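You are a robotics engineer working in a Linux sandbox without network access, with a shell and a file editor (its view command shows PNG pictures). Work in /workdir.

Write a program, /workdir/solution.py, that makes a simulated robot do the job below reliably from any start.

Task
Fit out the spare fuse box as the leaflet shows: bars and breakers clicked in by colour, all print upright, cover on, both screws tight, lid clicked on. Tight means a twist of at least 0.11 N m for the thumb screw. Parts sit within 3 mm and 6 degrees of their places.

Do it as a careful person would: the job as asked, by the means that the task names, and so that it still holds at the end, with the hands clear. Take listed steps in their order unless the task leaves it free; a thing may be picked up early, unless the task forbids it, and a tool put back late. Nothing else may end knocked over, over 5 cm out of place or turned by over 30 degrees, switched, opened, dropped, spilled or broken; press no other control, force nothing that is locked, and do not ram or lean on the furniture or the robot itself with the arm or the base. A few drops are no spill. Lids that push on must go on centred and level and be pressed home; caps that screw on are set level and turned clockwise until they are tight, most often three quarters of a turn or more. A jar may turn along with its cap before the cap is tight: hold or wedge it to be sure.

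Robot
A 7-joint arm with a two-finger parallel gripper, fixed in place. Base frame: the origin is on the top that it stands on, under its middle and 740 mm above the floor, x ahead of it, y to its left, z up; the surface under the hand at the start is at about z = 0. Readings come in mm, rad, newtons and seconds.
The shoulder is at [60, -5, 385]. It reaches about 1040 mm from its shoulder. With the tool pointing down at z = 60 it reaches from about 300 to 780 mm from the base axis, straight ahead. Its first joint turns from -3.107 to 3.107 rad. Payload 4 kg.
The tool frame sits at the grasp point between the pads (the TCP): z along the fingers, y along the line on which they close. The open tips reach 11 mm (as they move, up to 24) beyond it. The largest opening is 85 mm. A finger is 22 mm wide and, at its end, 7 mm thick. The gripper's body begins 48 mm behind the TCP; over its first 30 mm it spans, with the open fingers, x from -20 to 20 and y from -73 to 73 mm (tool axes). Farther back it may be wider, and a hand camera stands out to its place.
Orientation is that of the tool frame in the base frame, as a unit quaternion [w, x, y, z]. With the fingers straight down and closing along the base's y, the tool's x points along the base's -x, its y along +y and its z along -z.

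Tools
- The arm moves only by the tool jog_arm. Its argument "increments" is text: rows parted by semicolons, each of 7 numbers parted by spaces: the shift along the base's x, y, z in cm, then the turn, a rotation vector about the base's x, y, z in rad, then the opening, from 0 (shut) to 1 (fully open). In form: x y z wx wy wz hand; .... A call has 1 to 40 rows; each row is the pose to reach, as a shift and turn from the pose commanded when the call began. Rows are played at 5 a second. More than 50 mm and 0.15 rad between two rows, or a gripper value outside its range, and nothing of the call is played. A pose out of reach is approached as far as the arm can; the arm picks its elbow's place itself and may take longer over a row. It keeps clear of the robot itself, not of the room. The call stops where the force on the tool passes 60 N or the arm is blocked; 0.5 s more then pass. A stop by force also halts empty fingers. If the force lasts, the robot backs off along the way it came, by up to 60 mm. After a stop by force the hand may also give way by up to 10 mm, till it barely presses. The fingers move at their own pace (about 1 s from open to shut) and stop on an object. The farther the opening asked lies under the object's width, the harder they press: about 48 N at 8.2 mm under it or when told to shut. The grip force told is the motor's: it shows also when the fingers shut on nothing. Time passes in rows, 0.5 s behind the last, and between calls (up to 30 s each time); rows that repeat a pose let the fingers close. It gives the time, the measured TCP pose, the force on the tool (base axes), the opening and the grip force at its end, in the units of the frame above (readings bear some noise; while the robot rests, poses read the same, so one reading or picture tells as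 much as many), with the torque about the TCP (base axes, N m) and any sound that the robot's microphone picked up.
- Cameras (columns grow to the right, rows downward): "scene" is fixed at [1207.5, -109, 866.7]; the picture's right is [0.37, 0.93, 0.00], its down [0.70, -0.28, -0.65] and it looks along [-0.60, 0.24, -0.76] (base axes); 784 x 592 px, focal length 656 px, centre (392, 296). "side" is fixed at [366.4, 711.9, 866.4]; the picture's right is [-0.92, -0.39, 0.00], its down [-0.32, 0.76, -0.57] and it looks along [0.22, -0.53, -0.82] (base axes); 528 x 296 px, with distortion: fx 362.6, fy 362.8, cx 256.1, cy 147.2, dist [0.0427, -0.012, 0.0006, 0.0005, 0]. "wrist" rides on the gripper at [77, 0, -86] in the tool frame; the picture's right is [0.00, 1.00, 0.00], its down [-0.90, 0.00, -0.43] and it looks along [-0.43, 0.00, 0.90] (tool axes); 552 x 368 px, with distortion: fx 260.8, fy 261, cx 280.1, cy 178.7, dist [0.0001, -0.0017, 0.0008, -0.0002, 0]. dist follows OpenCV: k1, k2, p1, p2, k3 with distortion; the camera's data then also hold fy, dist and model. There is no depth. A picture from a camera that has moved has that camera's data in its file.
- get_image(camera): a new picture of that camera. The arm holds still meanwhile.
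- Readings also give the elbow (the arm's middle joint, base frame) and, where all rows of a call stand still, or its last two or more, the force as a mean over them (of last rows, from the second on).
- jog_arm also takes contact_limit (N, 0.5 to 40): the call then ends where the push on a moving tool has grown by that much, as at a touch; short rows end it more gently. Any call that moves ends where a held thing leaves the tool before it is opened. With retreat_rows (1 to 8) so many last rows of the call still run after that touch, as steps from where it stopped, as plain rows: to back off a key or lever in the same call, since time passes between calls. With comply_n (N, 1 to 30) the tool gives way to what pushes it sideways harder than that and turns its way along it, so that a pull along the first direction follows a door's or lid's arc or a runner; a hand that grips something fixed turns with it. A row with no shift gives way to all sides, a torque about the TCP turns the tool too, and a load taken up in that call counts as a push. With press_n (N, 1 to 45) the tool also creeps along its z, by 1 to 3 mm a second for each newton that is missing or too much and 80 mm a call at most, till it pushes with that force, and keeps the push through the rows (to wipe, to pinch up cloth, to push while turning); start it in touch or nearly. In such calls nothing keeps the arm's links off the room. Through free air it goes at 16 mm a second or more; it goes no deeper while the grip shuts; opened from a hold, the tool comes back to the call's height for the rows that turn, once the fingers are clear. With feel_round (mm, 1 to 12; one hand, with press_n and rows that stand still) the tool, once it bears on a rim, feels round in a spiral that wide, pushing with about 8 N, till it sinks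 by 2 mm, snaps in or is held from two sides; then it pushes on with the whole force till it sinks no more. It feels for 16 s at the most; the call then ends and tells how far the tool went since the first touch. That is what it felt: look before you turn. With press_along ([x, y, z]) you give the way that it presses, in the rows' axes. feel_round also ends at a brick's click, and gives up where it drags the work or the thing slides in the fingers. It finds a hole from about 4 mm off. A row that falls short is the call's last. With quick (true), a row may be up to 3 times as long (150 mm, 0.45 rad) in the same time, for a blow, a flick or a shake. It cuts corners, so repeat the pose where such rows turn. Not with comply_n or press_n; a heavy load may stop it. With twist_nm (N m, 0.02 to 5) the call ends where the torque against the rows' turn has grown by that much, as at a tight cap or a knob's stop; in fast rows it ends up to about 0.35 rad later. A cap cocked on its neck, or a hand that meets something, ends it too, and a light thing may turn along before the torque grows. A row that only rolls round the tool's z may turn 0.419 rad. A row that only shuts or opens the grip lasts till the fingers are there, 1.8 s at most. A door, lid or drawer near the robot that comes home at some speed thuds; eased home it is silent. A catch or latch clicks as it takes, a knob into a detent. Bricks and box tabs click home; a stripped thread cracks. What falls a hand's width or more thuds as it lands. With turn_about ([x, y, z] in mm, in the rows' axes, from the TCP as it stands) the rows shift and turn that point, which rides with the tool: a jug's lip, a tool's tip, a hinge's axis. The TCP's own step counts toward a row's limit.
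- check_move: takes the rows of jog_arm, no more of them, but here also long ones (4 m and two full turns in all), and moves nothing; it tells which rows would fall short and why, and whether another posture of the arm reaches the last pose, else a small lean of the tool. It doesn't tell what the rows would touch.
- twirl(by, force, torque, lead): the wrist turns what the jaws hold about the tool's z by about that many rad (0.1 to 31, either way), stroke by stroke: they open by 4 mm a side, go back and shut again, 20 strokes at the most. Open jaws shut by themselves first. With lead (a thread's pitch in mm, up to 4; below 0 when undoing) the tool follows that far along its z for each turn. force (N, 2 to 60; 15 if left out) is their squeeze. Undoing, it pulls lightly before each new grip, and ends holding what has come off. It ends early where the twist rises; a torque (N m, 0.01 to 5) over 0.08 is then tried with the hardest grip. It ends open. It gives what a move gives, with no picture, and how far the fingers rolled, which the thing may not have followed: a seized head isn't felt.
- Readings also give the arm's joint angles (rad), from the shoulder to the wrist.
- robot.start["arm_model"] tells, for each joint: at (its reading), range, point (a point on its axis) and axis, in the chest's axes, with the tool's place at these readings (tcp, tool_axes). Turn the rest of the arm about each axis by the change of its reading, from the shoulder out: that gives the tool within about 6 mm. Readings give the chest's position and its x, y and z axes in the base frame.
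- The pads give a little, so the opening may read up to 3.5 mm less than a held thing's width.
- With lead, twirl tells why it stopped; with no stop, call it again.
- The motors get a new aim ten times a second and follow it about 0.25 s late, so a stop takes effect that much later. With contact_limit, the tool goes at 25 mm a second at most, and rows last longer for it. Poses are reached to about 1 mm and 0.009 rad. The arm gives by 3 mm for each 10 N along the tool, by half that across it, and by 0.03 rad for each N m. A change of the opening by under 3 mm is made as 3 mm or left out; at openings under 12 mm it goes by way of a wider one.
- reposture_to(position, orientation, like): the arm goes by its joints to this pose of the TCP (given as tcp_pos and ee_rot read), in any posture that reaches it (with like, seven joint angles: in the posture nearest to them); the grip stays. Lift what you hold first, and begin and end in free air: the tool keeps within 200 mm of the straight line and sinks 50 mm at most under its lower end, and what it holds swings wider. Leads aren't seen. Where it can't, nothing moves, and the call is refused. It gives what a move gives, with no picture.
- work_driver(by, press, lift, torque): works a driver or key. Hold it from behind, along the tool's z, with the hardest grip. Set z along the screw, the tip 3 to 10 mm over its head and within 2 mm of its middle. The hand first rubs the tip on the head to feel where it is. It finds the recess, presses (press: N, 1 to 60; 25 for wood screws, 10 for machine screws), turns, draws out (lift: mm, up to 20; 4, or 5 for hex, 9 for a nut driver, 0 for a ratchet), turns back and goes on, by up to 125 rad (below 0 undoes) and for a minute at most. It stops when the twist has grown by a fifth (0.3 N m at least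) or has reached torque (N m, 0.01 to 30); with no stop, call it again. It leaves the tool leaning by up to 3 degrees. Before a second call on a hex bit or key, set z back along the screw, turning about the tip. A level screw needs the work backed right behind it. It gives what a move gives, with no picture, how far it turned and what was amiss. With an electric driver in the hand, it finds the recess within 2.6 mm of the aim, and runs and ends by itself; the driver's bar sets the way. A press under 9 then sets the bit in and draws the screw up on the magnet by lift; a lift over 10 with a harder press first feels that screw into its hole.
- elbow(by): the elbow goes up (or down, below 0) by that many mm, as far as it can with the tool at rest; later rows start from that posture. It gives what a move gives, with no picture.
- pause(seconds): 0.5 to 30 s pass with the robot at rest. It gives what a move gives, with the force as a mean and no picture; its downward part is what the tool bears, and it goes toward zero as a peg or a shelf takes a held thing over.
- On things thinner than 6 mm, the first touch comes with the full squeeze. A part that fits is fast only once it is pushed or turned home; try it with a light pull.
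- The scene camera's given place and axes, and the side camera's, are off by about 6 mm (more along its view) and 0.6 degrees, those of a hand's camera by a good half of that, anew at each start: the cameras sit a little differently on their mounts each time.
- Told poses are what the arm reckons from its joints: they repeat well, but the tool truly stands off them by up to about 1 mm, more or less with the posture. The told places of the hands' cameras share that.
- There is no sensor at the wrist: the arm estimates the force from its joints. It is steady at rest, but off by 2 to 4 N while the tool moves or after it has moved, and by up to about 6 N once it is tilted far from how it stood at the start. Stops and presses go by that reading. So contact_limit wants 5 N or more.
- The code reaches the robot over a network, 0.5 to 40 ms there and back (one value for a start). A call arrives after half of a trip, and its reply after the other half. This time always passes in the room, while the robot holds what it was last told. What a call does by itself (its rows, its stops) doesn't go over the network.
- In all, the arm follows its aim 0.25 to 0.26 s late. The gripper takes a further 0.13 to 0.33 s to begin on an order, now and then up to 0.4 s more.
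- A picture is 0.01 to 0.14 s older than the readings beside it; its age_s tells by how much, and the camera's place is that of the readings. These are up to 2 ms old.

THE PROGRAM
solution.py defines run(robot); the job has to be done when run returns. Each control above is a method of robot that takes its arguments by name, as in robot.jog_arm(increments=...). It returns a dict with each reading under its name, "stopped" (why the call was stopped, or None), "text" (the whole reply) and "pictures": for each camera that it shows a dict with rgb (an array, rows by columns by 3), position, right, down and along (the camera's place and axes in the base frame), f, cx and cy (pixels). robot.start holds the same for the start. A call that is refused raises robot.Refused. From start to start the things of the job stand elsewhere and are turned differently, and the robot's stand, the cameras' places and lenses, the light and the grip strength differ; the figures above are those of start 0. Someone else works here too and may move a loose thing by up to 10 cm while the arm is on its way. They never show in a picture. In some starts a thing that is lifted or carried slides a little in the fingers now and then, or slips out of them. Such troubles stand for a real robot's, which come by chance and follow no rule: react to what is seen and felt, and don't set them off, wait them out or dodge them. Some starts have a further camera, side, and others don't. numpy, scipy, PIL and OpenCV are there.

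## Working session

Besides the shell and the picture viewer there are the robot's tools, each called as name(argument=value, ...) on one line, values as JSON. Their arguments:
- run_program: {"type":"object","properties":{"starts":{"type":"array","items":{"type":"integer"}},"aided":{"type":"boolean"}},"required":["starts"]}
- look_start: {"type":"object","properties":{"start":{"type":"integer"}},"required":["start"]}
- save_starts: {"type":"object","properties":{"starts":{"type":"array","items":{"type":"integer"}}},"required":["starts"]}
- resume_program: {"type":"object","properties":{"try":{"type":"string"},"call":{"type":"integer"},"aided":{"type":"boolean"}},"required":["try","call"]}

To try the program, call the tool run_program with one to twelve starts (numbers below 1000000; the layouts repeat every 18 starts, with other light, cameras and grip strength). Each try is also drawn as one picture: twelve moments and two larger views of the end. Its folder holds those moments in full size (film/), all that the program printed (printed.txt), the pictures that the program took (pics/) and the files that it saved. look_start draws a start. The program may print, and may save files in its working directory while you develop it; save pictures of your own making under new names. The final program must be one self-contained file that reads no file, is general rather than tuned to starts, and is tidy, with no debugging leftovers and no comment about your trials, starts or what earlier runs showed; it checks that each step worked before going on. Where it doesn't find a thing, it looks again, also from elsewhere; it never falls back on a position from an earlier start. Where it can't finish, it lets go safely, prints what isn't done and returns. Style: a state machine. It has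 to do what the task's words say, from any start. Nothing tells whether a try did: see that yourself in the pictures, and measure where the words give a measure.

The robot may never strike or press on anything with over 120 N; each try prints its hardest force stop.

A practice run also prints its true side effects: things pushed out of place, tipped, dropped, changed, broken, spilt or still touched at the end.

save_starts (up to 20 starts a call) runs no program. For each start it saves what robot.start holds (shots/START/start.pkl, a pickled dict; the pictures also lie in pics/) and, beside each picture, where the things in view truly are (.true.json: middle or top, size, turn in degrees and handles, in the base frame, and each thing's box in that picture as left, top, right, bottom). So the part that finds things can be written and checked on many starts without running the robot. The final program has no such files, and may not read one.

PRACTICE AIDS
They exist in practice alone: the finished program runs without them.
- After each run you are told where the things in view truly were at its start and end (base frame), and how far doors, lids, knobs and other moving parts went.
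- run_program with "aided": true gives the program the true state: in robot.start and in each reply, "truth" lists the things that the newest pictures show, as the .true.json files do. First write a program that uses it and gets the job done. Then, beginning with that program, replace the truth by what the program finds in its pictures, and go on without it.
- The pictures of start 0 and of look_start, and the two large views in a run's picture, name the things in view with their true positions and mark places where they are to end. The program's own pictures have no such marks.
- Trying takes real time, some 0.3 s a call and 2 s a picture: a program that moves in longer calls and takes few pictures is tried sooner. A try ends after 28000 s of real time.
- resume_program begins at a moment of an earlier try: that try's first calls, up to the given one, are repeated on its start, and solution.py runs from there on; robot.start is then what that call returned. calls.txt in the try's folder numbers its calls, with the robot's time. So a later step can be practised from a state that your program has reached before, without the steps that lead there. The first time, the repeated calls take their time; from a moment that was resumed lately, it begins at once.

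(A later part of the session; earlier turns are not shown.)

```bash
cd /workdir; cat src/30_view.py src/35_search.py
```

```text
# ----------------------------------------------------------------------------
# Pictures, and fitting shapes to them
# ----------------------------------------------------------------------------

MAT_RGB = np.array([76.0, 92.0, 85.0])
WHITE_RGB = np.array([1.0, 1.0, 0.93])
GLARE = 5.4     # log brightness from which a pixel's colour tells little
# Per material: the ends of its run of hues (red - green, blue - green, over brightness), which
# glare pales; the scatter about that run; the least and the greatest log brightness.
TONES = np.array([
    (0.00, 0.00, 0.00, 0.01, 99.0, -9.0, 9.0),          # AIR
    (-0.02, -0.04, 0.04, -0.13, 0.035, 4.0, 5.8),       # WHITE
    (-0.03, -0.01, 0.07, -0.11, 0.060, 0.0, 4.2),       # BLACK
    (-0.32, -0.33, -1.30, -0.93, 0.070, 3.2, 5.3),      # GREEN
    (0.40, -0.05, 1.40, -0.08, 0.060, 3.3, 5.3),        # RED
    (-0.08, 0.20, -0.58, 0.80, 0.085, 3.4, 5.3),        # BLUE
    (0.10, -0.40, 0.30, -0.87, 0.060, 3.8, 5.5),        # YELLOW
    (0.13, 0.16, 0.41, 0.65, 0.055, 3.5, 5.3),          # PURPLE
    (0.08, -0.35, 0.38, -0.72, 0.100, 3.7, 5.6),        # BRASS
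    (-0.04, -0.03, 0.07, -0.24, 0.045, 4.1, 5.9),       # STEEL
    (0.17, -0.23, 0.33, -0.39, 0.045, 3.5, 5.1),        # WOOD
    (-0.10, -0.05, 0.01, -0.04, 0.025, 4.2, 5.4),       # SMOKE
    (-0.19, -0.07, -0.14, -0.09, 0.025, 3.5, 4.7),      # MAT
    (0.02, -0.10, 0.11, -0.18, 0.025, 4.3, 5.6),        # TABLE
    (-0.02, -0.04, 0.07, -0.16, 0.040, 4.0, 5.6),       # PAPER
], np.float32)


def tone(rgb):
    red, green, blue = np.moveaxis(rgb, -1, 0)
    level = (red + green + blue) / 3 + 8
    return np.stack([(red - green) / level, (blue - green) / level, np.log(level)], -1)


def likeness(tones, material):
    """From 0 to 1, how well tones suit a material; anything suits AIR."""
    a0, b0, a1, b1, scatter, least, most = np.moveaxis(TONES[material], -1, 0)
    a, b, level = tones[..., 0] - a0, tones[..., 1] - b0, tones[..., 2]
    along = np.clip((a * (a1 - a0) + b * (b1 - b0)) / ((a1 - a0) ** 2 + (b1 - b0) ** 2), 0, 1)
    miss = ((a - along * (a1 - a0)) ** 2 + (b - along * (b1 - b0)) ** 2) / scatter ** 2
    miss += ((level - np.clip(level, least, most)) / 0.15) ** 2
    return 1 / (1 + (miss / 3) ** 2)


def teal(rgb):
    """Pixels that may be the mat, whatever the camera's colour cast."""
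    a, b, level = np.moveaxis(tone(rgb), -1, 0)
    return (a > -0.4) & (a < -0.05) & (np.abs(b + 0.06) < 0.18) & (level > 3.6) & (level < 5.2)


def colour_gain(pictures):
    """The gain per channel that brings the teal mat to its usual colour."""
    pixels = np.concatenate([cv2.blur(p['rgb'], (5, 5))[::3, ::3].reshape(-1, 3) for p in pictures]).astype(np.float32)
    mat = pixels[teal(pixels)]
    if len(mat) < 50:
        return np.ones(3)
    return MAT_RGB / np.median(mat[mat[:, 1] >= np.percentile(mat[:, 1], 30)], 0)


def sample(image, pixels):
    flat = pixels.reshape(-1, 2).astype(np.float32)
    width = 1024
    padded = np.zeros((-(-len(flat) // width) * width or width, 2), np.float32)
    padded[:len(flat)] = flat
    values = cv2.remap(image, padded.reshape(-1, width, 2), None, cv2.INTER_LINEAR, borderMode=cv2.BORDER_REPLICATE)
    return values.reshape(-1, *image.shape[2:])[:len(flat)].reshape(*pixels.shape[:-1], *image.shape[2:])


class View:
    """A picture with its camera. mount corrects the told place of the camera."""

    def __init__(self, picture, gain, mount=np.eye(4)):
        self.picture = picture
        self.told = pose(np.array([picture['right'], picture['down'], picture['along']]).T, picture['position'])
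        self.told[:3, :3] = Rotation.from_matrix(self.told[:3, :3]).as_matrix()
        self.frame = self.told @ mount
        self.focal = np.array([picture['f'], picture.get('fy', picture['f'])])
        self.centre = np.array([picture['cx'], picture['cy']])
        self.lens = np.array(picture.get('dist', np.zeros(5)), float)
        brightest = 250 * (gain / WHITE_RGB).min() * WHITE_RGB
        self.rgb = cv2.GaussianBlur(np.minimum(picture['rgb'] * gain, brightest).astype(np.float32), (0, 0), 0.6)
        self.clear = np.zeros(self.rgb.shape[:2], np.float32)     # 1 where the hand hides nothing
        self.clear[3:-3, 3:-3] = 1
        self.maps = {}

    @property
    def eye(self):
        return self.frame[:3, 3]

    def project(self, points):
        return self.pixels_of((points - self.eye) @ self.frame[:3, :3])

    def pixels_of(self, local):
        """Pixels of points given in the camera's axes; those far out of sight go outside."""
        flat = np.clip(local[..., :2] / np.maximum(local[..., 2:], 1e-3), -1.5, 1.5)
        x, y = flat[..., :1], flat[..., 1:]
        k1, k2, p1, p2, k3 = self.lens
        r2 = x * x + y * y
        bent = flat * (1 + r2 * (k1 + r2 * (k2 + r2 * k3)) + 2 * (p1 * y + p2 * x)) + r2 * [p2, p1]
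        return bent * self.focal + self.centre

    def rays(self, pixels):
        matrix = np.array([[self.focal[0], 0, self.centre[0]], [0, self.focal[1], self.centre[1]], [0, 0, 1]])
        flat = cv2.undistortPoints(np.asarray(pixels, float).reshape(-1, 1, 2), matrix, self.lens)[:, 0]
        return unit(np.c_[flat, np.ones(len(flat))]) @ self.frame[:3, :3].T

    def sees(self, points):
        return sample(self.clear, self.project(points)) > 0.99

    @cached_property
    def tones(self):
        return tone(cv2.GaussianBlur(self.rgb, (0, 0), 0.8))

    def likeness(self, material):
        if material not in self.maps:
            self.maps[material] = likeness(self.tones, material)
        return self.maps[material]

    @cached_property
    def grain(self):
        """The picture's edges, thinned, as vectors at twice the angle of their gradient."""
        logs = np.log(cv2.GaussianBlur(self.rgb, (0, 0), 0.5) + 20)
        logs = 2 * logs - logs.mean(-1, keepdims=True)
        dx, dy = (cv2.Sobel(logs, cv2.CV_32F, k, 1 - k) / 8 for k in (1, 0))
        double = np.dstack([(dx * dx - dy * dy).mean(-1), (2 * dx * dy).mean(-1)])
        power = np.linalg.norm(double, axis=-1)
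        angle = np.arctan2(double[..., 1], double[..., 0]) / 2
        way = np.dstack([np.cos(angle), np.sin(angle)])
        pixels = np.indices(power.shape)[::-1].transpose(1, 2, 0)
        ridge = (power >= sample(power, pixels + way)) & (power > sample(power, pixels - way))
        return double * (ridge * self.clear / (power + 0.025 ** 2))[..., None]

    def blurred_grain(self, width):
        if ('grain', width) not in self.maps:
            self.maps['grain', width] = np.clip(cv2.GaussianBlur(self.grain, (0, 0), width) * 2.5 * width, -1, 1)
        return self.maps['grain', width]


def hidden(eye, points, others):
    """Which points lie behind one of the other things, given as (shape, pose)."""
    result = np.zeros(len(points), bool)
    rays = points - eye
    for shape, frame in others:
        to_middle = apply(frame, shape.middle) - eye
        reach = np.clip(rays @ to_middle / (rays ** 2).sum(1), 0, 1)
        near = ~result & (np.linalg.norm(rays * reach[:, None] - to_middle, axis=1) < shape.radius)
        if near.any():
            length = shape.cast(apply(inverse(frame), eye), rays[near] @ frame[:3, :3])[0]
            result[near] = (1 - length) * np.linalg.norm(rays[near], axis=1) > 2.0
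    return result


class Outline:
    """The edges of a shape that a view should show, and what the picture holds across each."""

    def __init__(self, shape, frame, view, others, reach):
        self.view = view
        eye = apply(inverse(frame), view.eye)
        points, ways, aside, left, right, fold = shape.aspect(eye, 1.2 / view.focal[0])
        keep = view.sees(apply(frame, points))
        keep[keep] = ~hidden(view.eye, apply(frame, points[keep]), others)
        self.points, self.left, self.right = points[keep], left[keep], right[keep]
        self.rise = fold[keep] @ frame[2, :3]
        self.worth = np.where(self.left != self.right, 1.0, 0.5)
        placed = apply(frame, self.points)
        self.pixels = view.project(placed)
        along = unit(view.project(placed + ways[keep] @ frame[:3, :3].T * 0.5) - self.pixels)
        self.across = along[:, ::-1] * [1, -1]
        towards = view.project(placed + aside[keep] @ frame[:3, :3].T) - self.pixels
        self.across *= np.sign((self.across * towards).sum(1))[:, None]
        self._scan(along, reach)

    def _scan(self, along, reach):
        """The three best steps in the picture across each point: offsets and strengths."""
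        offsets = np.arange(-reach - 2, reach + 2.1, 0.5)
        line = self.pixels[:, None] + offsets[:, None] * self.across[:, None]
        rgb = sum(sample(self.view.rgb, line + s * along[:, None]) for s in (-1, 0, 1)) / 3
        tones = tone(rgb)
        change = (rgb[:, 5:-3] - rgb[:, 3:-5]) / (rgb[:, 4:-4].mean(-1, keepdims=True) + 20)
        grey = change.mean(-1)
        slope = np.sqrt(grey ** 2 + 4 * ((change - grey[..., None]) ** 2).mean(-1))
        steep = np.linalg.norm(rgb[:, 5:-3] - rgb[:, 3:-5], axis=-1)
        steep = np.sqrt(steep * slope)
        left, right = self.left[:, None], self.right[:, None]
        least = np.where(tones[..., 2] > GLARE, 0.6, 0.1)
        on_left, on_right = (least + (1 - least) * likeness(tones, side) for side in (left, right))
        suits = np.maximum(on_left[:, :-8], on_left[:, 1:-7]) * np.maximum(on_right[:, 8:], on_right[:, 7:-1])
        strength = slope ** 2 / (slope ** 2 + 0.035 ** 2) * suits
        strength *= np.where((left == right) & (grey * self.rise[:, None] < -0.005), 0.3, 1)
        strength *= sample(self.view.clear, line[:, 4:-4]) > 0.99
        peak = (steep[:, 1:-1] >= steep[:, :-2]) & (steep[:, 1:-1] > steep[:, 2:])
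        strength = strength[:, 1:-1] * peak
        best = np.argsort(-strength, axis=1)[:, :3]
        before, at, after = (np.take_along_axis(steep, best + k, 1) for k in range(3))
        fine = np.clip(0.5 * (before - after) / np.minimum(before - 2 * at + after, -1e-6), -0.5, 0.5)
        self.offsets = offsets[5 + best] + 0.5 * fine
        self.strengths = np.take_along_axis(strength, best, 1)

    def misses(self, frame, width, camera=None):
        """For a pose of the shape: each point's distance to its edge in pixels, and its weight."""
        camera = self.view.frame if camera is None else camera
        pixels = self.view.pixels_of(apply(inverse(camera) @ frame, self.points))
        miss = self.offsets - ((pixels - self.pixels) * self.across).sum(1)[:, None]
        weight = self.strengths * np.exp(-0.5 * (miss / width) ** 2)
        total = weight.sum(1)
        return (miss * weight).sum(1) / (total + 1e-9), self.worth * np.minimum(total, 1)

    def slopes(self, frame, about, camera=None):
        """How the points move across their edges for a small shift and turn of the shape."""
        camera = self.view.frame if camera is None else camera
        placed = apply(frame, self.points)
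        local = apply(inverse(camera), placed)
        pull = self.across * self.view.focal / local[:, 2:]
        pull = np.c_[pull, -(pull * local[:, :2]).sum(1) / local[:, 2]] @ camera[:3, :3].T
        return np.c_[pull, np.cross(placed - about, pull)]


Fit = namedtuple('Fit', 'pose score count')


def fit(shape, frame, views, others=(), slack=(20, 20, 20, 0.3, 0.3, 0.3), reaches=(8, 4, 2), axes=np.eye(3)):
    """Moves a shape till its edges lie on those in the views.

    slack: how far it may well be from the pose given, as shifts and turns in those axes.
    """
    both = np.kron(np.eye(2), axes)
    start, stiffness = frame, both / np.square(slack) @ both.T
    outlines = []
    for reach in reaches:
        outlines = [Outline(shape, frame, view, others, reach + 1) for view in views]
        for width in np.array([0.7, 0.55, 0.45, 0.35, 0.35]) * reach:
            about = apply(frame, shape.middle)
            gone = np.r_[about - apply(start, shape.middle), rotation_vector(frame[:3, :3] @ start[:3, :3].T)]
            matrix, vector = stiffness, -stiffness @ gone
            for outline in outlines:
                miss, weight = outline.misses(frame, width)
                slopes = outline.slopes(frame, about)
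                weighted = slopes.T * (weight / (4 * width ** 2))
                matrix, vector = matrix + weighted @ slopes, vector + weighted @ miss
            frame = nudged(frame, 1.3 * np.linalg.solve(matrix, vector), about)
    count = sum(outline.worth.sum() for outline in outlines)
    return Fit(frame, sum(outline.misses(frame, 0.9)[1].sum() for outline in outlines) / (count + 1e-9), count)


def calibrate(shape, frame, views, mount, reaches=(10, 6, 4, 2, 2)):
    """Finds the hand camera's true mount together with the pose of a level thing seen from several sides."""
    stiffness = 1 / np.square([50, 50, 1.0, 0.002, 0.002, 1, 4, 4, 4, 0.01, 0.01, 0.01])
    start = frame
    for reach in reaches:
        for view in views:
            view.frame = view.told @ mount
        outlines = [Outline(shape, frame, view, (), reach + 1) for view in views]
        for width in np.array([0.7, 0.55, 0.45, 0.35, 0.35]) * reach:
            about = apply(frame, shape.middle)
            gone = np.r_[about - apply(start, shape.middle), rotation_vector(frame[:3, :3] @ start[:3, :3].T),
                         mount[:3, 3], rotation_vector(mount[:3, :3])]
            matrix, vector = np.diag(stiffness), -stiffness * gone
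            for outline in outlines:
                camera = outline.view.told @ mount
                miss, weight = outline.misses(frame, width, camera)
                slopes = np.c_[outline.slopes(frame, about, camera),
                               -outline.slopes(frame, camera[:3, 3], camera) @ np.kron(np.eye(2), camera[:3, :3])]
                weighted = slopes.T * (weight / (4 * width ** 2))
                matrix, vector = matrix + weighted @ slopes, vector + weighted @ miss
            step = 1.3 * np.linalg.solve(matrix, vector)
            frame, mount = nudged(frame, step[:6], about), mount @ pose(rotation(step[9:]), step[6:9])
    for view in views:
        view.frame = view.told @ mount
    return mount, frame


# ----------------------------------------------------------------------------
# Searching pictures for a shape
# ----------------------------------------------------------------------------

RANDOM = np.random.default_rng(0)
FREE = np.array([1, 1, 0.7, 0.7, 0.7, 1])
LEVEL = np.array([1, 1, 0.1, 0.01, 0.01, 1])


def resemblance(shape, frames, views, blur, stride=1):
    """For many poses, from about 0 to 1: how like the shape's sketch the views look there."""
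    total, seen = np.zeros(len(frames)), np.zeros(len(frames))
    middles = frames[:, :3, :3] @ shape.middle + frames[:, :3, 3]
    materials = np.unique(shape.material)
    for view in views:
        height, width = view.clear.shape
        local = (middles - view.eye) @ view.frame[:3, :3]
        margin = shape.radius * view.focal[0] / np.maximum(local[:, 2:], 1)
        pixels = view.pixels_of(local)
        inside = np.flatnonzero(((pixels > -margin / 2) & (pixels < [width, height] + margin / 2)).all(1) & (local[:, 2] > 40))
        if not len(inside):
            continue
        grain = view.blurred_grain(float(np.clip(np.round(blur * view.focal[0] / np.median(local[inside, 2])), 1, 6)))
        maps = np.stack([(2 * view.likeness(m) - 1) * view.clear for m in materials])
        for chunk in np.array_split(inside, -(-len(inside) // 4000)):
            placed = (inverse(view.frame) @ frames[chunk]).astype(np.float32)
            sides, which = np.unique(((-local[chunk, None] @ placed[:, :3, :3])[:, 0] @ SIDES.T).argmax(1), return_inverse=True)
            faces, material, edges, ways = (np.array(field)[:, ::stride] for field in zip(*map(shape.sketch, sides)))
            points = np.concatenate([faces, edges, edges + ways], 1).astype(np.float32)[which]
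            points = points @ placed[:, :3, :3].transpose(0, 2, 1) + placed[:, None, :3, 3]
            on_faces, on_edges, ahead = np.split(points[..., :2] / np.maximum(points[..., 2:], 1), 3, axis=1)
            along = ahead - on_edges
            along = (along[..., 0] + 1j * along[..., 1]) ** 2
            (fx, fy), (ex, ey) = (np.clip(np.moveaxis(p * view.focal + view.centre + 0.5, -1, 0), 0,
                                          [[[width - 1]], [[height - 1]]]).astype(int) for p in (on_faces, on_edges))
            colour = maps[np.searchsorted(materials, material)[which], fy, fx].mean(1)
            found = grain[ey, ex]
            edge = -((found[..., 0] * along.real + found[..., 1] * along.imag) / (np.abs(along) + 1e-12)).mean(1)
            total[chunk] += 0.4 * colour + 0.9 * edge
            seen[chunk] += view.clear[fy, fx].mean(1)
    return total / (seen + 0.5)


def distinct(shape, frames, scores, count, apart):
    """The best poses, leaving out those whose corners lie near a better one's."""
    order = np.argsort(-scores)[:100 * count]
    corners = frames[order, :3, :3] @ shape.corners.T + frames[order, :3, 3:]
    chosen, left = [], np.arange(len(order))
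    while len(left) and len(chosen) < count:
        chosen.append(order[left[0]])
        left = left[np.abs(corners[left] - corners[left[0]]).max((1, 2)) > apart]
    return np.array(chosen, int)


def climb(shape, frames, views, freedom, blurs=(4, 4, 3, 3, 2, 2, 1.5, 1.5), axes=np.eye(3)):
    """Improves poses by random steps. freedom: 0 to 1 for each shift and turn in those axes."""
    tries = 24
    for blur in blurs:
        steps = RANDOM.normal(size=(len(frames), tries, 6)) * freedom * blur * 0.6
        steps = (steps * (RANDOM.random(steps.shape) < 0.6)) @ np.kron(np.eye(2), axes.T)
        steps[:, 0] = 0
        rot = rotations(steps[..., 3:].reshape(-1, 3) * 1.6 / shape.radius).reshape(-1, tries, 3, 3) @ frames[:, None, :3, :3]
        middles = frames[:, :3, :3] @ shape.middle + frames[:, :3, 3]
        trials = poses(rot, middles[:, None] + steps[..., :3] - rot @ shape.middle)
        scores = resemblance(shape, trials.reshape(-1, 4, 4), views, blur).reshape(-1, tries)
        frames, scores = trials[np.arange(len(frames)), scores.argmax(1)], scores.max(1)
    return frames, scores


def rated(shape, result, views):
    """A fit with its score made up of the edges that were met and the overall resemblance."""
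    edges = result.score * result.count / (result.count + 25)
    return result._replace(score=(edges + resemblance(shape, result.pose[None], views, 1.5)[0]) / 2)


def best_fit(shape, guesses, views, others, freedom, axes=np.eye(3)):
    """The pose that suits the views best, starting from many rough guesses."""
    for stride, count in ((3, 2500), (1, 40)):
        scores = resemblance(shape, guesses, views, 4, stride)
        guesses = guesses[np.argsort(-scores)[:count] if stride > 1 else distinct(shape, guesses, scores, count, 8)]
    frames, scores = climb(shape, guesses, views, freedom, axes=axes)
    results = []
    for index in distinct(shape, frames, scores, 4, 4):
        if scores[index] > scores.max() - 0.12:
            result = fit(shape, frames[index], views, others, freedom * [8, 8, 8, 0.2, 0.2, 0.2], (4, 2), axes)
            results.append(rated(shape, result, views))
    return max(results, key=lambda result: result.score)


def key_map(view, material, others):
    """Where a view shows a material that the known things don't account for: pale ones broadly, others in spots."""
    pale = material in (WHITE, SMOKE)
    known = [apply(frame, grid(*piece.T)) for shape, frame in others for piece, own in zip(shape.pieces, shape.material)
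             if own in (material, PAPER) or pale and own != MAT]
    image = view.likeness(material) * (1 - silhouette(view, np.reshape(known, (-1, 8, 3)), 1)) * view.clear
    scale = view.focal[0] / max(view.eye[2] - 40, 80)
    if pale:
        return cv2.blur(image * (1 - 0.6 * view.likeness(TABLE)), (int(40 * scale),) * 2)
    image = cv2.blur(image, (max(2, int(3 * scale)),) * 2)
    image = cv2.morphologyEx(image, cv2.MORPH_TOPHAT, np.ones((int(45 * scale),) * 2, np.uint8))
    return cv2.dilate(image, np.ones((int(4 * scale) * 2 + 1,) * 2, np.uint8))


def seeds(points, maps, views, count):
    """Those of the points that stand out most in the views' maps."""
    total, seen = np.zeros(len(points)), np.zeros(len(points))
    for view, image in zip(views, maps):
        clear, value = sample(np.dstack([view.clear, image]), view.project(points)).T
        total, seen = total + clear * value, seen + clear
    share = total / (seen + 0.3)
    order = np.argsort(-share)[:count]
    return points[order[share[order] > 0.2]]


def tops(places, others):
    """The height of the table, or of what stands on it, at each place."""
    heights = np.zeros(len(places))
    for shape, frame in others:
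        near = np.flatnonzero(np.linalg.norm(places - apply(frame, shape.middle)[:2], axis=1) < shape.radius)
        if len(near):
            eyes = apply(inverse(frame), np.c_[places[near], np.full(len(near), 500.0)])
            heights[near] = np.maximum(heights[near], 500 - shape.cast(eyes, np.tile(-frame[2, :3], (len(near), 1)))[0])
    return heights


def search(kind, views, others, places, anyhow=False):
    """The best fit of a thing that rests near one of the places, or lies there anyhow; None if nothing shows."""
    guesses, ground = [], tops(places, others)
    for material, mark in kind.marks:
        maps = [key_map(view, material, others) for view in views]
        if anyhow:
            near = seeds(np.array([(x, y, z) for z in range(8, 110, 6) for x, y in places]), maps, views, 600)
            if len(near):
                rot = Rotation.random(50000, random_state=RANDOM).as_matrix()
                guesses.append(poses(rot, near[RANDOM.integers(len(near), size=len(rot))] - rot @ mark))
            continue
        for rest in kind.rests:
            points = np.c_[places, ground + apply(rest, mark)[2]][ground < 30]
            near = seeds(points, maps, views, 600 if material in (BLACK, WHITE, SMOKE) else 250)
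            whole = 2 * np.pi / (1 if abs(rest[2, 2]) < 0.5 else kind.turns or 50)
            rot = rotations(np.outer(spread(0, whole, min(0.3, 9 / kind.shape.radius)), Z)) @ rest[:3, :3]
            guesses.append(poses(rot, near[:, None] - rot @ mark).reshape(-1, 4, 4))
    if not sum(map(len, guesses)):
        return None
    return best_fit(kind.shape, np.concatenate(guesses), views, others, FREE if anyhow or len(kind.rests) > 1 else LEVEL)


def find_board(pictures):
    """The rough pose of the teal board, with its y towards the robot, or None."""
    step, xs, ys = 10.0, np.arange(-200, 1400, 10.0), np.arange(-1000, 1000, 10.0)
    points = grid(xs, ys, [10])
    votes, seen = np.zeros(len(points)), np.zeros(len(points))
    for picture in pictures:
        view = View(picture, np.ones(3))
        inside = view.sees(points)
        if inside.sum() > 500:
            tones = tone(sample(cv2.blur(view.rgb, (3, 3)), view.project(points)))
            table = np.median(tones[inside & (tones[:, 2] >= np.percentile(tones[inside, 2], 85))], 0)
            a, b, level = (tones - table).T
            votes += inside * ((a < -0.11) & (a > -0.4) & (np.abs(b - 0.04) < 0.12) & (level < -0.2) & (level > -1.7))
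            seen += inside
    image = (votes / np.maximum(seen, 1)).reshape(len(xs), len(ys)).astype(np.float32)
    offsets = grid(*[np.arange(-52, 53) * step] * 2, [0])
    best = (0.2, None)
    for yaw in spread(0, np.pi, 1.5 * DEG):
        beyond = (np.abs(offsets @ rotation(Z * yaw)) - BOARD.bounds[1])[:, :2].max(1).reshape(105, 105)
        inner, rim = (beyond < 0) * (1.0 + 2 * (beyond > -30)), (beyond >= 0) & (beyond < 40)
        scores = cv2.filter2D(image, -1, inner / inner.sum() - rim / rim.sum(), borderType=cv2.BORDER_CONSTANT)
        if scores.max() > best[0]:
            best = (scores.max(), shift(*points[scores.argmax(), :2]) @ turn(Z, yaw))
    board = best[1]
    return board if board is None or board[:2, 1] @ board[:2, 3] < 0 else board @ turn(Z, np.pi)


def find_leaflet(views, board):
    """The fit of the leaflet's panel, which faces the board from the robot's side."""
    x, y, yaw = grid(span(-250, 250, 10), span(140, 300, 10), span(-0.4, 0.4, 0.04)).T
    guesses = board @ poses(rotations(np.outer(yaw, Z)), np.c_[x, y, 0 * x + 4]) @ turn(X, 60 * DEG)
    scores = resemblance(LEAFLET, guesses, views, 7)
    frames, scores = climb(LEAFLET, guesses[distinct(LEAFLET, guesses, scores, 20, 20)], views, LEVEL, (7, 7, 5, 5, 4, 3, 3, 2))
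    return Fit(frames[scores.argmax()], scores.max(), 0)
```

```bash
cd /workdir; cat src/40_hand.py src/50_arm.py src/60_bench.py
```

```text
# ----------------------------------------------------------------------------
# The hand's bulk, and clearances between sets of boxes
# ----------------------------------------------------------------------------

FULL_OPEN = 85.0
PAD_HALF = 11.0
PAD_LENGTH = 37.5
Boxes = namedtuple('Boxes', 'centre axes half')


def boxes_of(hulls, frame=np.eye(4)):
    hulls = np.asarray(hulls, float).reshape(-1, 2, 3)
    return Boxes(apply(frame, hulls.mean(1)), np.tile(frame[:3, :3], (len(hulls), 1, 1)),
                 np.abs(hulls[:, 1] - hulls[:, 0]) / 2)


def joined(sets):
    return Boxes(*(np.concatenate(field) for field in zip(*sets)))


def moved(boxes, frame):
    return Boxes(apply(frame, boxes.centre), frame[:3, :3] @ boxes.axes, boxes.half)


def clearance(boxes, frames, obstacles, limit=30.0):
    """For each pose of a set of boxes, the least gap to the obstacles (below 0: overlap), up to a limit."""
    frames = np.asarray(frames).reshape(-1, 4, 4)
    result = np.full(len(frames), limit)
    size = np.linalg.norm(boxes.half, axis=1)
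    for first in range(0, len(frames), 200):
        rot, pos = frames[first:first + 200, :3, :3], frames[first:first + 200, :3, 3]
        centre = (rot @ boxes.centre.T).transpose(0, 2, 1) + pos[:, None]
        offset = ((centre.reshape(-1, 3) @ obstacles.axes.transpose(1, 0, 2).reshape(3, -1)).reshape(*centre.shape[:2], -1, 3)
                  - np.einsum('ki,kij->kj', obstacles.centre, obstacles.axes))
        rough = (np.maximum(np.abs(offset) - obstacles.half, 0) ** 2).sum(-1)
        n, i, k = np.nonzero(rough < ((size + limit) ** 2)[:, None])
        t, a, b = offset[n, i, k], obstacles.half[k], boxes.half[i]
        mix = obstacles.axes[k].transpose(0, 2, 1) @ rot[n] @ boxes.axes[i]
        wide = np.abs(mix)
        apart = np.maximum((np.abs(t) - a - (wide * b[:, None]).sum(2)).max(1),
                           (np.abs((mix * t[..., None]).sum(1)) - b - (wide * a[..., None]).sum(1)).max(1))
        close = apart < limit
        n, t, a, b, mix, wide, apart = (v[close] for v in (n, t, a, b, mix, wide, apart))
        for p, q in itertools.product(range(3), repeat=2):
            length = np.sqrt(np.maximum(1 - mix[:, p, q] ** 2, 0))
            between = (np.abs(t[:, p - 1] * mix[:, p - 2, q] - t[:, p - 2] * mix[:, p - 1, q])
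                       - a[:, p - 2] * wide[:, p - 1, q] - a[:, p - 1] * wide[:, p - 2, q]
                       - b[:, q - 2] * wide[:, p, q - 1] - b[:, q - 1] * wide[:, p, q - 2])
            apart = np.where(length > 0.05, np.maximum(apart, between / np.maximum(length, 0.05)), apart)
        np.minimum.at(result, first + n, apart)
    return result


def tip_reach(opening):
    """How far the fingertips reach beyond the TCP; they swing forward as they close."""
    return np.sqrt(57.5 ** 2 - (opening / 2 - 5.7) ** 2) - 33.3


def pad_boxes(opening):
    tip = tip_reach(opening)
    return boxes_of([[(-PAD_HALF, s * opening / 2, tip - PAD_LENGTH), (PAD_HALF, s * (opening / 2 + 7.5), tip)]
                     for s in (-1, 1)])


def link_boxes(opening):
    """The linkage between the palm and the pads."""
    tip, side = tip_reach(opening), opening / 2
    inner, outer = np.array([side + 7.5, tip - 44.5]), np.array([side + 25.5, tip - 51.0])
    crank = np.array([30.6, -83.5])
    distance = np.linalg.norm(outer - crank)
    angle = (np.arctan2(*(outer - crank)[::-1])
             - np.arccos((distance ** 2 + 31.7 ** 2 - 47.6 ** 2) / (2 * distance * 31.7)))
    knuckle = crank + 31.7 * np.array([np.cos(angle), np.sin(angle)])
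    links = [((13.2, -77.5), inner, 19.5, 6.0), (outer, (side + 7.5, tip - 35.0), 13.5, 6.0),
             (knuckle, outer, 13.5, 6.5), (crank, knuckle, 13.5, 8.0),
             ((side + 11.0, tip - 38.0), (side + 6.0, tip - 13.0), 10.0, 4.0)]
    sets = []
    for s, (a, b, half_width, half_depth) in itertools.product((-1, 1), links):
        a, b = np.array([0, s * a[0], a[1]]), np.array([0, s * b[0], b[1]])
        way = unit(b - a)
        sets.append(Boxes([(a + b) / 2], [np.array([X, np.cross(way, X), way]).T],
                          [[half_width, half_depth, np.linalg.norm(b - a) / 2 + 0.7 * half_depth]]))
    return joined(sets)


PALM = boxes_of([[(-22, -40, -90), (22, 40, -63)]])
BODY = boxes_of([[(-32, -38, -110), (32, 38, -82)],
                 [(-46, -34, -330), (46, 34, -105)], [(-34, -46, -330), (34, 46, -105)],
                 [(62, -14, -116), (100, 14, -80)],
                 [(30, -47, -150), (82, 47, -112)],
                 [(-58, -17, -135), (-40, 17, -90)]])


def body_boxes(opening):
    """All of the hand but its pads."""
    return joined([link_boxes(opening), PALM, BODY])


@lru_cache(maxsize=None)
def hand_boxes(opening):
    return joined([pad_boxes(opening), body_boxes(opening)])


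def corners_of(boxes):
    return boxes.centre[:, None] + (grid([-1, 1], [-1, 1], [-1, 1]) * boxes.half[:, None]) @ boxes.axes.transpose(0, 2, 1)


def silhouette(view, solids, margin):
    """1 at the pixels that convex solids, given by their corners, cover or come near."""
    covered = np.zeros(view.clear.shape, np.uint8)
    for pixels in view.project(solids):
        cv2.fillConvexPoly(covered, cv2.convexHull(np.round(pixels).astype(np.int32)), 1)
    return cv2.dilate(covered, np.ones((2 * margin + 1,) * 2, np.uint8))


def mask_hand(view, tool, opening, held=None):
    """Marks the pixels of a wrist view that the hand covers. held: the corners of a thing between the pads."""
    fingers = silhouette(view, apply(tool, corners_of(joined([pad_boxes(opening), link_boxes(opening)]))), 2)
    if held is not None:
        between = np.clip(held, [-80, -opening / 2, -40], [60, opening / 2, 100])
        fingers *= 1 - silhouette(view, apply(tool, between[None]), 5)
    view.clear *= (1 - fingers) * (1 - silhouette(view, apply(tool, corners_of(PALM)), 2))


# ----------------------------------------------------------------------------
# The arm
# ----------------------------------------------------------------------------

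DOWN = np.diag([-1.0, 1.0, -1.0])


def tool_rotation(heading, lean=0.0):
    """Fingers down, the camera looking towards heading; a lean swings the fingertips that way."""
    return rotation(Z * heading) @ rotation(-Y * lean) @ DOWN


class Kinematics:
    def __init__(self, start):
        model, chest = start['arm_model'], np.array(start['chest position'])
        self.at, self.limits = np.array(model['at']), np.array(model['range'])
        self.points, self.axes = np.array(model['point']) + chest, unit(np.array(model['axis']))
        self.tool = pose(np.array(model['tool_axes']).T, np.array(model['tcp']) + chest)
        _, points, _ = self.forward(np.zeros(7))
        self.shoulder = np.r_[points[0, :2], points[1, 2]]
        self.upper, self.lower = points[3, 2] - points[1, 2], points[5, 2] - points[3, 2]
        self.hand = np.dot(self.tool[:3, 3] - self.points[5], self.tool[:3, 2])

    def forward(self, joints):
        """The tool's pose, and a point on each joint's axis with that axis."""
        rot, pos, points, axes = np.eye(3), np.zeros(3), [], []
        for point, axis, angle in zip(self.points, self.axes, joints - self.at):
            points.append(rot @ point + pos)
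            axes.append(rot @ axis)
            rot = rot @ rotation(axis * angle)
            pos = points[-1] - rot @ point
        return pose(rot, pos) @ self.tool, np.array(points), np.array(axes)

    def postures(self, frames):
        """Rough joint angles with the elbow straight up, and how far each pose is within reach (mm)."""
        frames = np.asarray(frames).reshape(-1, 4, 4)
        way = frames[:, :3, 2]
        wrist = frames[:, :3, 3] - self.hand * way - self.shoulder
        distance = np.linalg.norm(wrist, axis=1)
        azimuth = np.arctan2(wrist[:, 1], wrist[:, 0])
        bend = np.arccos(np.clip((distance ** 2 - self.upper ** 2 - self.lower ** 2) / (2 * self.upper * self.lower), -1, 1))
        pitch = np.arccos(wrist[:, 2] / distance) - np.arctan2(self.lower * np.sin(bend), self.upper + self.lower * np.cos(bend))
        forearm = Rotation.from_euler('ZY', np.c_[azimuth, pitch + bend]).as_matrix()
        local = forearm.transpose(0, 2, 1) @ frames[:, :3, :3]
        side = np.where(local[:, 0, 2] < -0.5 * np.abs(local[:, 1, 2]), -1, 1)
        joints = np.c_[azimuth, pitch, 0 * pitch, bend, -np.arctan2(side * local[:, 1, 2], side * local[:, 0, 2]),
                       side * np.arccos(np.clip(local[:, 2, 2], -1, 1)), np.arctan2(side * local[:, 2, 1], side * local[:, 2, 0])]
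        return joints, self.upper + self.lower - distance

    def ease(self, frames):
        """Above 0 where the arm takes a pose without straining a joint; 1 for a comfortable one."""
        joints, spare = self.postures(frames)
        radius = self.upper * np.sin(joints[:, 1]) + self.lower * np.sin(joints[:, 1] + joints[:, 3])
        return np.min([(spare - 4) / 40, (radius - 210) / 120, (2.48 - joints[:, 3]) / 0.3, (1.98 - np.abs(joints[:, 5])) / 0.2,
                       (2.85 - np.abs(joints[:, 6])) / 0.4, 0.5 + np.abs(joints[:, 5]) + 0.3 * joints[:, 5],
                       np.ones(len(joints))], 0)

    def follow(self, joints, frames):
        """The joint angles at each pose, by the least motion from one to the next."""
        postures = []
        for target in frames:
            for _ in range(3):
                tool, points, axes = self.forward(joints)
                error = np.r_[(target[:3, 3] - tool[:3, 3]) / 300, rotation_vector(target[:3, :3] @ tool[:3, :3].T)]
                jacobian = np.r_[np.cross(axes, tool[:3, 3] - points).T / 300, axes.T]
                joints = joints + jacobian.T @ np.linalg.solve(jacobian @ jacobian.T + 1e-3 * np.eye(6), error)
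            postures.append(joints)
        return np.array(postures)

    def strain(self, joints, frames):
        """How near its limits a path leads the arm, and how twisted it leaves it; infinite if it can't follow."""
        postures = self.follow(joints, frames)
        spare = np.minimum(postures - self.limits[:, 0], self.limits[:, 1] - postures).min()
        if spare < 0.04 or max(gap(self.forward(posture)[0], frame)[0] for posture, frame in zip(postures, frames)) > 3:
            return np.inf
        return max(0, 1 - spare / 0.2) + max(0, abs(postures[-1, 2]) - 0.4) + max(0, abs(postures[-1, 4]) - 1.8)

    def sweep(self, joints, start, end):
        """The poses on the way from start to end when all joints turn evenly."""
        last = self.follow(self.postures(end)[0][0], [end])[0]
        stops = [self.forward(joints + share * (last - joints))[0] for share in span(0, 1, 0.11 / (np.abs(last - joints).sum() / 1.3 + 0.11))[1:-1]]
        return [frame for a, b in zip([start] + stops, stops + [end]) for frame in line(a, b)]


def refined(frames):
    """A path with poses put in between, for checking clearances."""
    return frames[:1] + [frame for a, b in zip(frames, frames[1:]) for frame in line(a, b, 16, 0.07)]


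def line(start, end, step=45.0, angle_step=0.13, extra_roll=0.0):
    """Poses after start up to end: the tool's z swings the short way while it rolls about that z."""
    tilt = rotation_vector(swing(start[:3, 2], end[:3, 2]))
    roll = yaw_of((rotation(tilt) @ start[:3, :3]).T @ end[:3, :3]) + extra_roll
    count = max(1, int(np.ceil(max(gap(start, end)[0] / step, np.hypot(np.linalg.norm(tilt), roll) / angle_step))))
    return [pose(rotation(tilt * t) @ start[:3, :3] @ rotation(Z * roll * t), start[:3, 3] + t * (end[:3, 3] - start[:3, 3]))
            for t in np.arange(1, count + 1) / count]


class Arm:
    """Sends poses as rows and keeps the newest readings."""

    def __init__(self, robot):
        self.robot = robot
        self.reading = robot.start
        self.kinematics = Kinematics(robot.start)
        self.asked = min(FULL_OPEN, robot.start['gripper_width'])
        self.heard = ''

    @property
    def tool(self):
        w, x, y, z = self.reading['ee_rot']
        return pose(Rotation.from_quat([x, y, z, w]).as_matrix(), self.reading['tcp_pos'])

    @property
    def joints(self):
        return np.array(self.reading['joint angles'])

    @property
    def opening(self):
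        return min(FULL_OPEN, self.reading['gripper_width'])

    @property
    def force(self):
        return np.array(self.reading.get('mean force', self.reading['force']))

    def call(self, name, **arguments):
        self.reading = getattr(self.robot, name)(**arguments)
        self.heard += ' '.join(line for line in self.reading['text'].splitlines() if line.startswith('heard'))
        return self.reading

    def rows(self, frames, start):
        values = [np.r_[(frame[:3, 3] - start[:3, 3]) / 10, rotation_vector(frame[:3, :3] @ start[:3, :3].T),
                        np.clip(self.asked / FULL_OPEN, 0, 1)] for frame in frames]
        return '; '.join(' '.join(f'{v:.4f}' for v in row) for row in values)

    def play(self, frames, **options):
        """Runs through poses in as few calls as may be. False if a call was stopped."""
        frames, start = list(frames), self.tool
        while frames:
            count = 1
            while count < min(40, len(frames)) and gap(start, frames[count])[1] < 2.9:
                count += 1
            if self.call('jog_arm', increments=self.rows(frames[:count], start), **options)['stopped']:
                return False
            start, frames = frames[count - 1], frames[count:]
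            if frames and (gap(start, self.tool)[0] > 10 or gap(start, self.tool)[1] > 0.1):
                return False
        return True

    def move(self, target, step=45.0, rest=1, **options):
        return self.play(line(self.tool, target, step) + [target] * rest, **options)

    def nudge(self, offset):
        """Shifts the commanded pose, from which the tool stands off while it bears on something."""
        return self.move(shift(*offset) @ self.tool, 8, rest=2)

    def set_fingers(self, opening):
        self.asked = opening
        self.play([self.tool])

    def repose(self, target):
        """Goes to a pose in free air by the joints, into the posture with the elbow up."""
        x, y, z, w = Rotation.from_matrix(target[:3, :3]).as_quat()
        self.call('reposture_to', position=target[:3, 3].tolist(), orientation=[w, x, y, z],
                  like=self.kinematics.postures(target)[0][0].tolist())


# ----------------------------------------------------------------------------
# What stands on the bench
# ----------------------------------------------------------------------------

COLOUR_NAMES = {GREEN: 'green', RED: 'red', BLUE: 'blue', YELLOW: 'yellow', PURPLE: 'purple'}
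TABLE_SLAB = [(-1500, -1500, -200), (1500, 1500, 0)]
ROBOT_STAND = [[(-200, -110, 0), (120, 260, 115)], [(0, -65, 0), (120, 55, 480)], [(-100, 120, 0), (0, 220, 1000)]]
GROUND_GIVE = 1.0       # the fingers may come this much nearer to table and board than to anything else


class Thing:
    """pose: where it is, or None while that isn't known.

    place: its pose in the box when it is fitted. approach: offsets from that place at which it halts on its way in.
    """

    def __init__(self, name, kind, place=None, approach=(), proud=3.8, snaps=True):
        self.name, self.kind, self.shape = name, kind, kind.shape
        self.place, self.approach, self.proud, self.snaps = place, approach, proud, snaps
        self.pose = None
        self.fitted = False

    @property
    def middle(self):
        return apply(self.pose, self.shape.middle)


class Bench:
    def __init__(self):
        self.board = None
        self.leaflet = None
        self.box = Thing('fuse box', BOX)
        self.holder = Thing('screw holder', HOLDER)
        self.bars = [Thing(COLOUR_NAMES[colour] + ' bar', BARS[colour], shift(x, 55, 21), [(0, 0, 45), (0, 0, 14)])
                     for colour, x in ((BLUE, -40), (GREEN, 40))]
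        beside = [(2.5, 0, 80), (2.5, 0, 24)]
        self.modules = [Thing('main switch', MAIN, shift(-45, 0, 8.5), beside)]
        self.modules += [Thing(COLOUR_NAMES[colour] + ' breaker', BREAKERS[colour], shift(18 * k - 18, 0, 8.5), beside)
                         for k, colour in enumerate(STRIP)]
        self.cover = Thing('cover', COVER, shift(0, 0, 22), [(0, -110, 85), (0, 0, 72), (0, 0, 28)], 2.0, False)
        self.screws = [Thing(side + ' screw', SCREW, shift(x, 0, 57), [(0, 0, 36), (0, 0, 11)], 3.5, False)
                       for side, x in (('left', -105), ('right', 105))]
        self.lid = Thing('lid', LID, shift(0, 0, 66), [(0, 0, 45), (0, 0, 22)])
        self.parts = self.bars + self.modules + [self.cover] + self.screws + [self.lid]
        self.things = [self.box, self.holder] + self.parts

    def put(self, thing, frame):
        """Notes where a thing is; the fitted parts go with the box."""
        thing.pose = frame
        for part in self.parts:
            if part.fitted:
                part.pose = None if self.box.pose is None else self.box.pose @ part.place

    def over(self, goal, offset):
        """A pose shifted in the box's axes."""
        return shift(*self.box.pose[:3, :3] @ offset) @ goal

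    def others(self, *without):
        """Shape and pose of all that is known, but for some things."""
        fixed = [(BOARD, self.board), (LEAFLET, self.leaflet)]
        loose = [(thing.shape, thing.pose) for thing in self.things if thing not in without]
        return [(shape, frame) for shape, frame in fixed + loose if frame is not None]

    def obstacles(self, *without):
        sunk = shift(z=-GROUND_GIVE)
        sets = [boxes_of(TABLE_SLAB, sunk), boxes_of(ROBOT_STAND)]
        for shape, frame in self.others(*without):
            if shape is LEAFLET:
                sets.append(boxes_of([(-214, -4, -150), (214, 304, 6)], frame))
            else:
                sets.append(boxes_of(shape.hulls, sunk @ frame if shape is BOARD else frame))
        return joined(sets)

    def places(self, around=None, reach=0):
        """Points on a fine grid: over the board and the table beside it, or about a point."""
        if around is None:
            return apply(self.board, grid(span(-530, 530, 4), span(-240, 320, 4), [0]))[:, :2]
        offsets = grid(*[span(-reach, reach, 4)] * 2)
        return around[:2] + offsets[np.linalg.norm(offsets, axis=1) <= reach]
```

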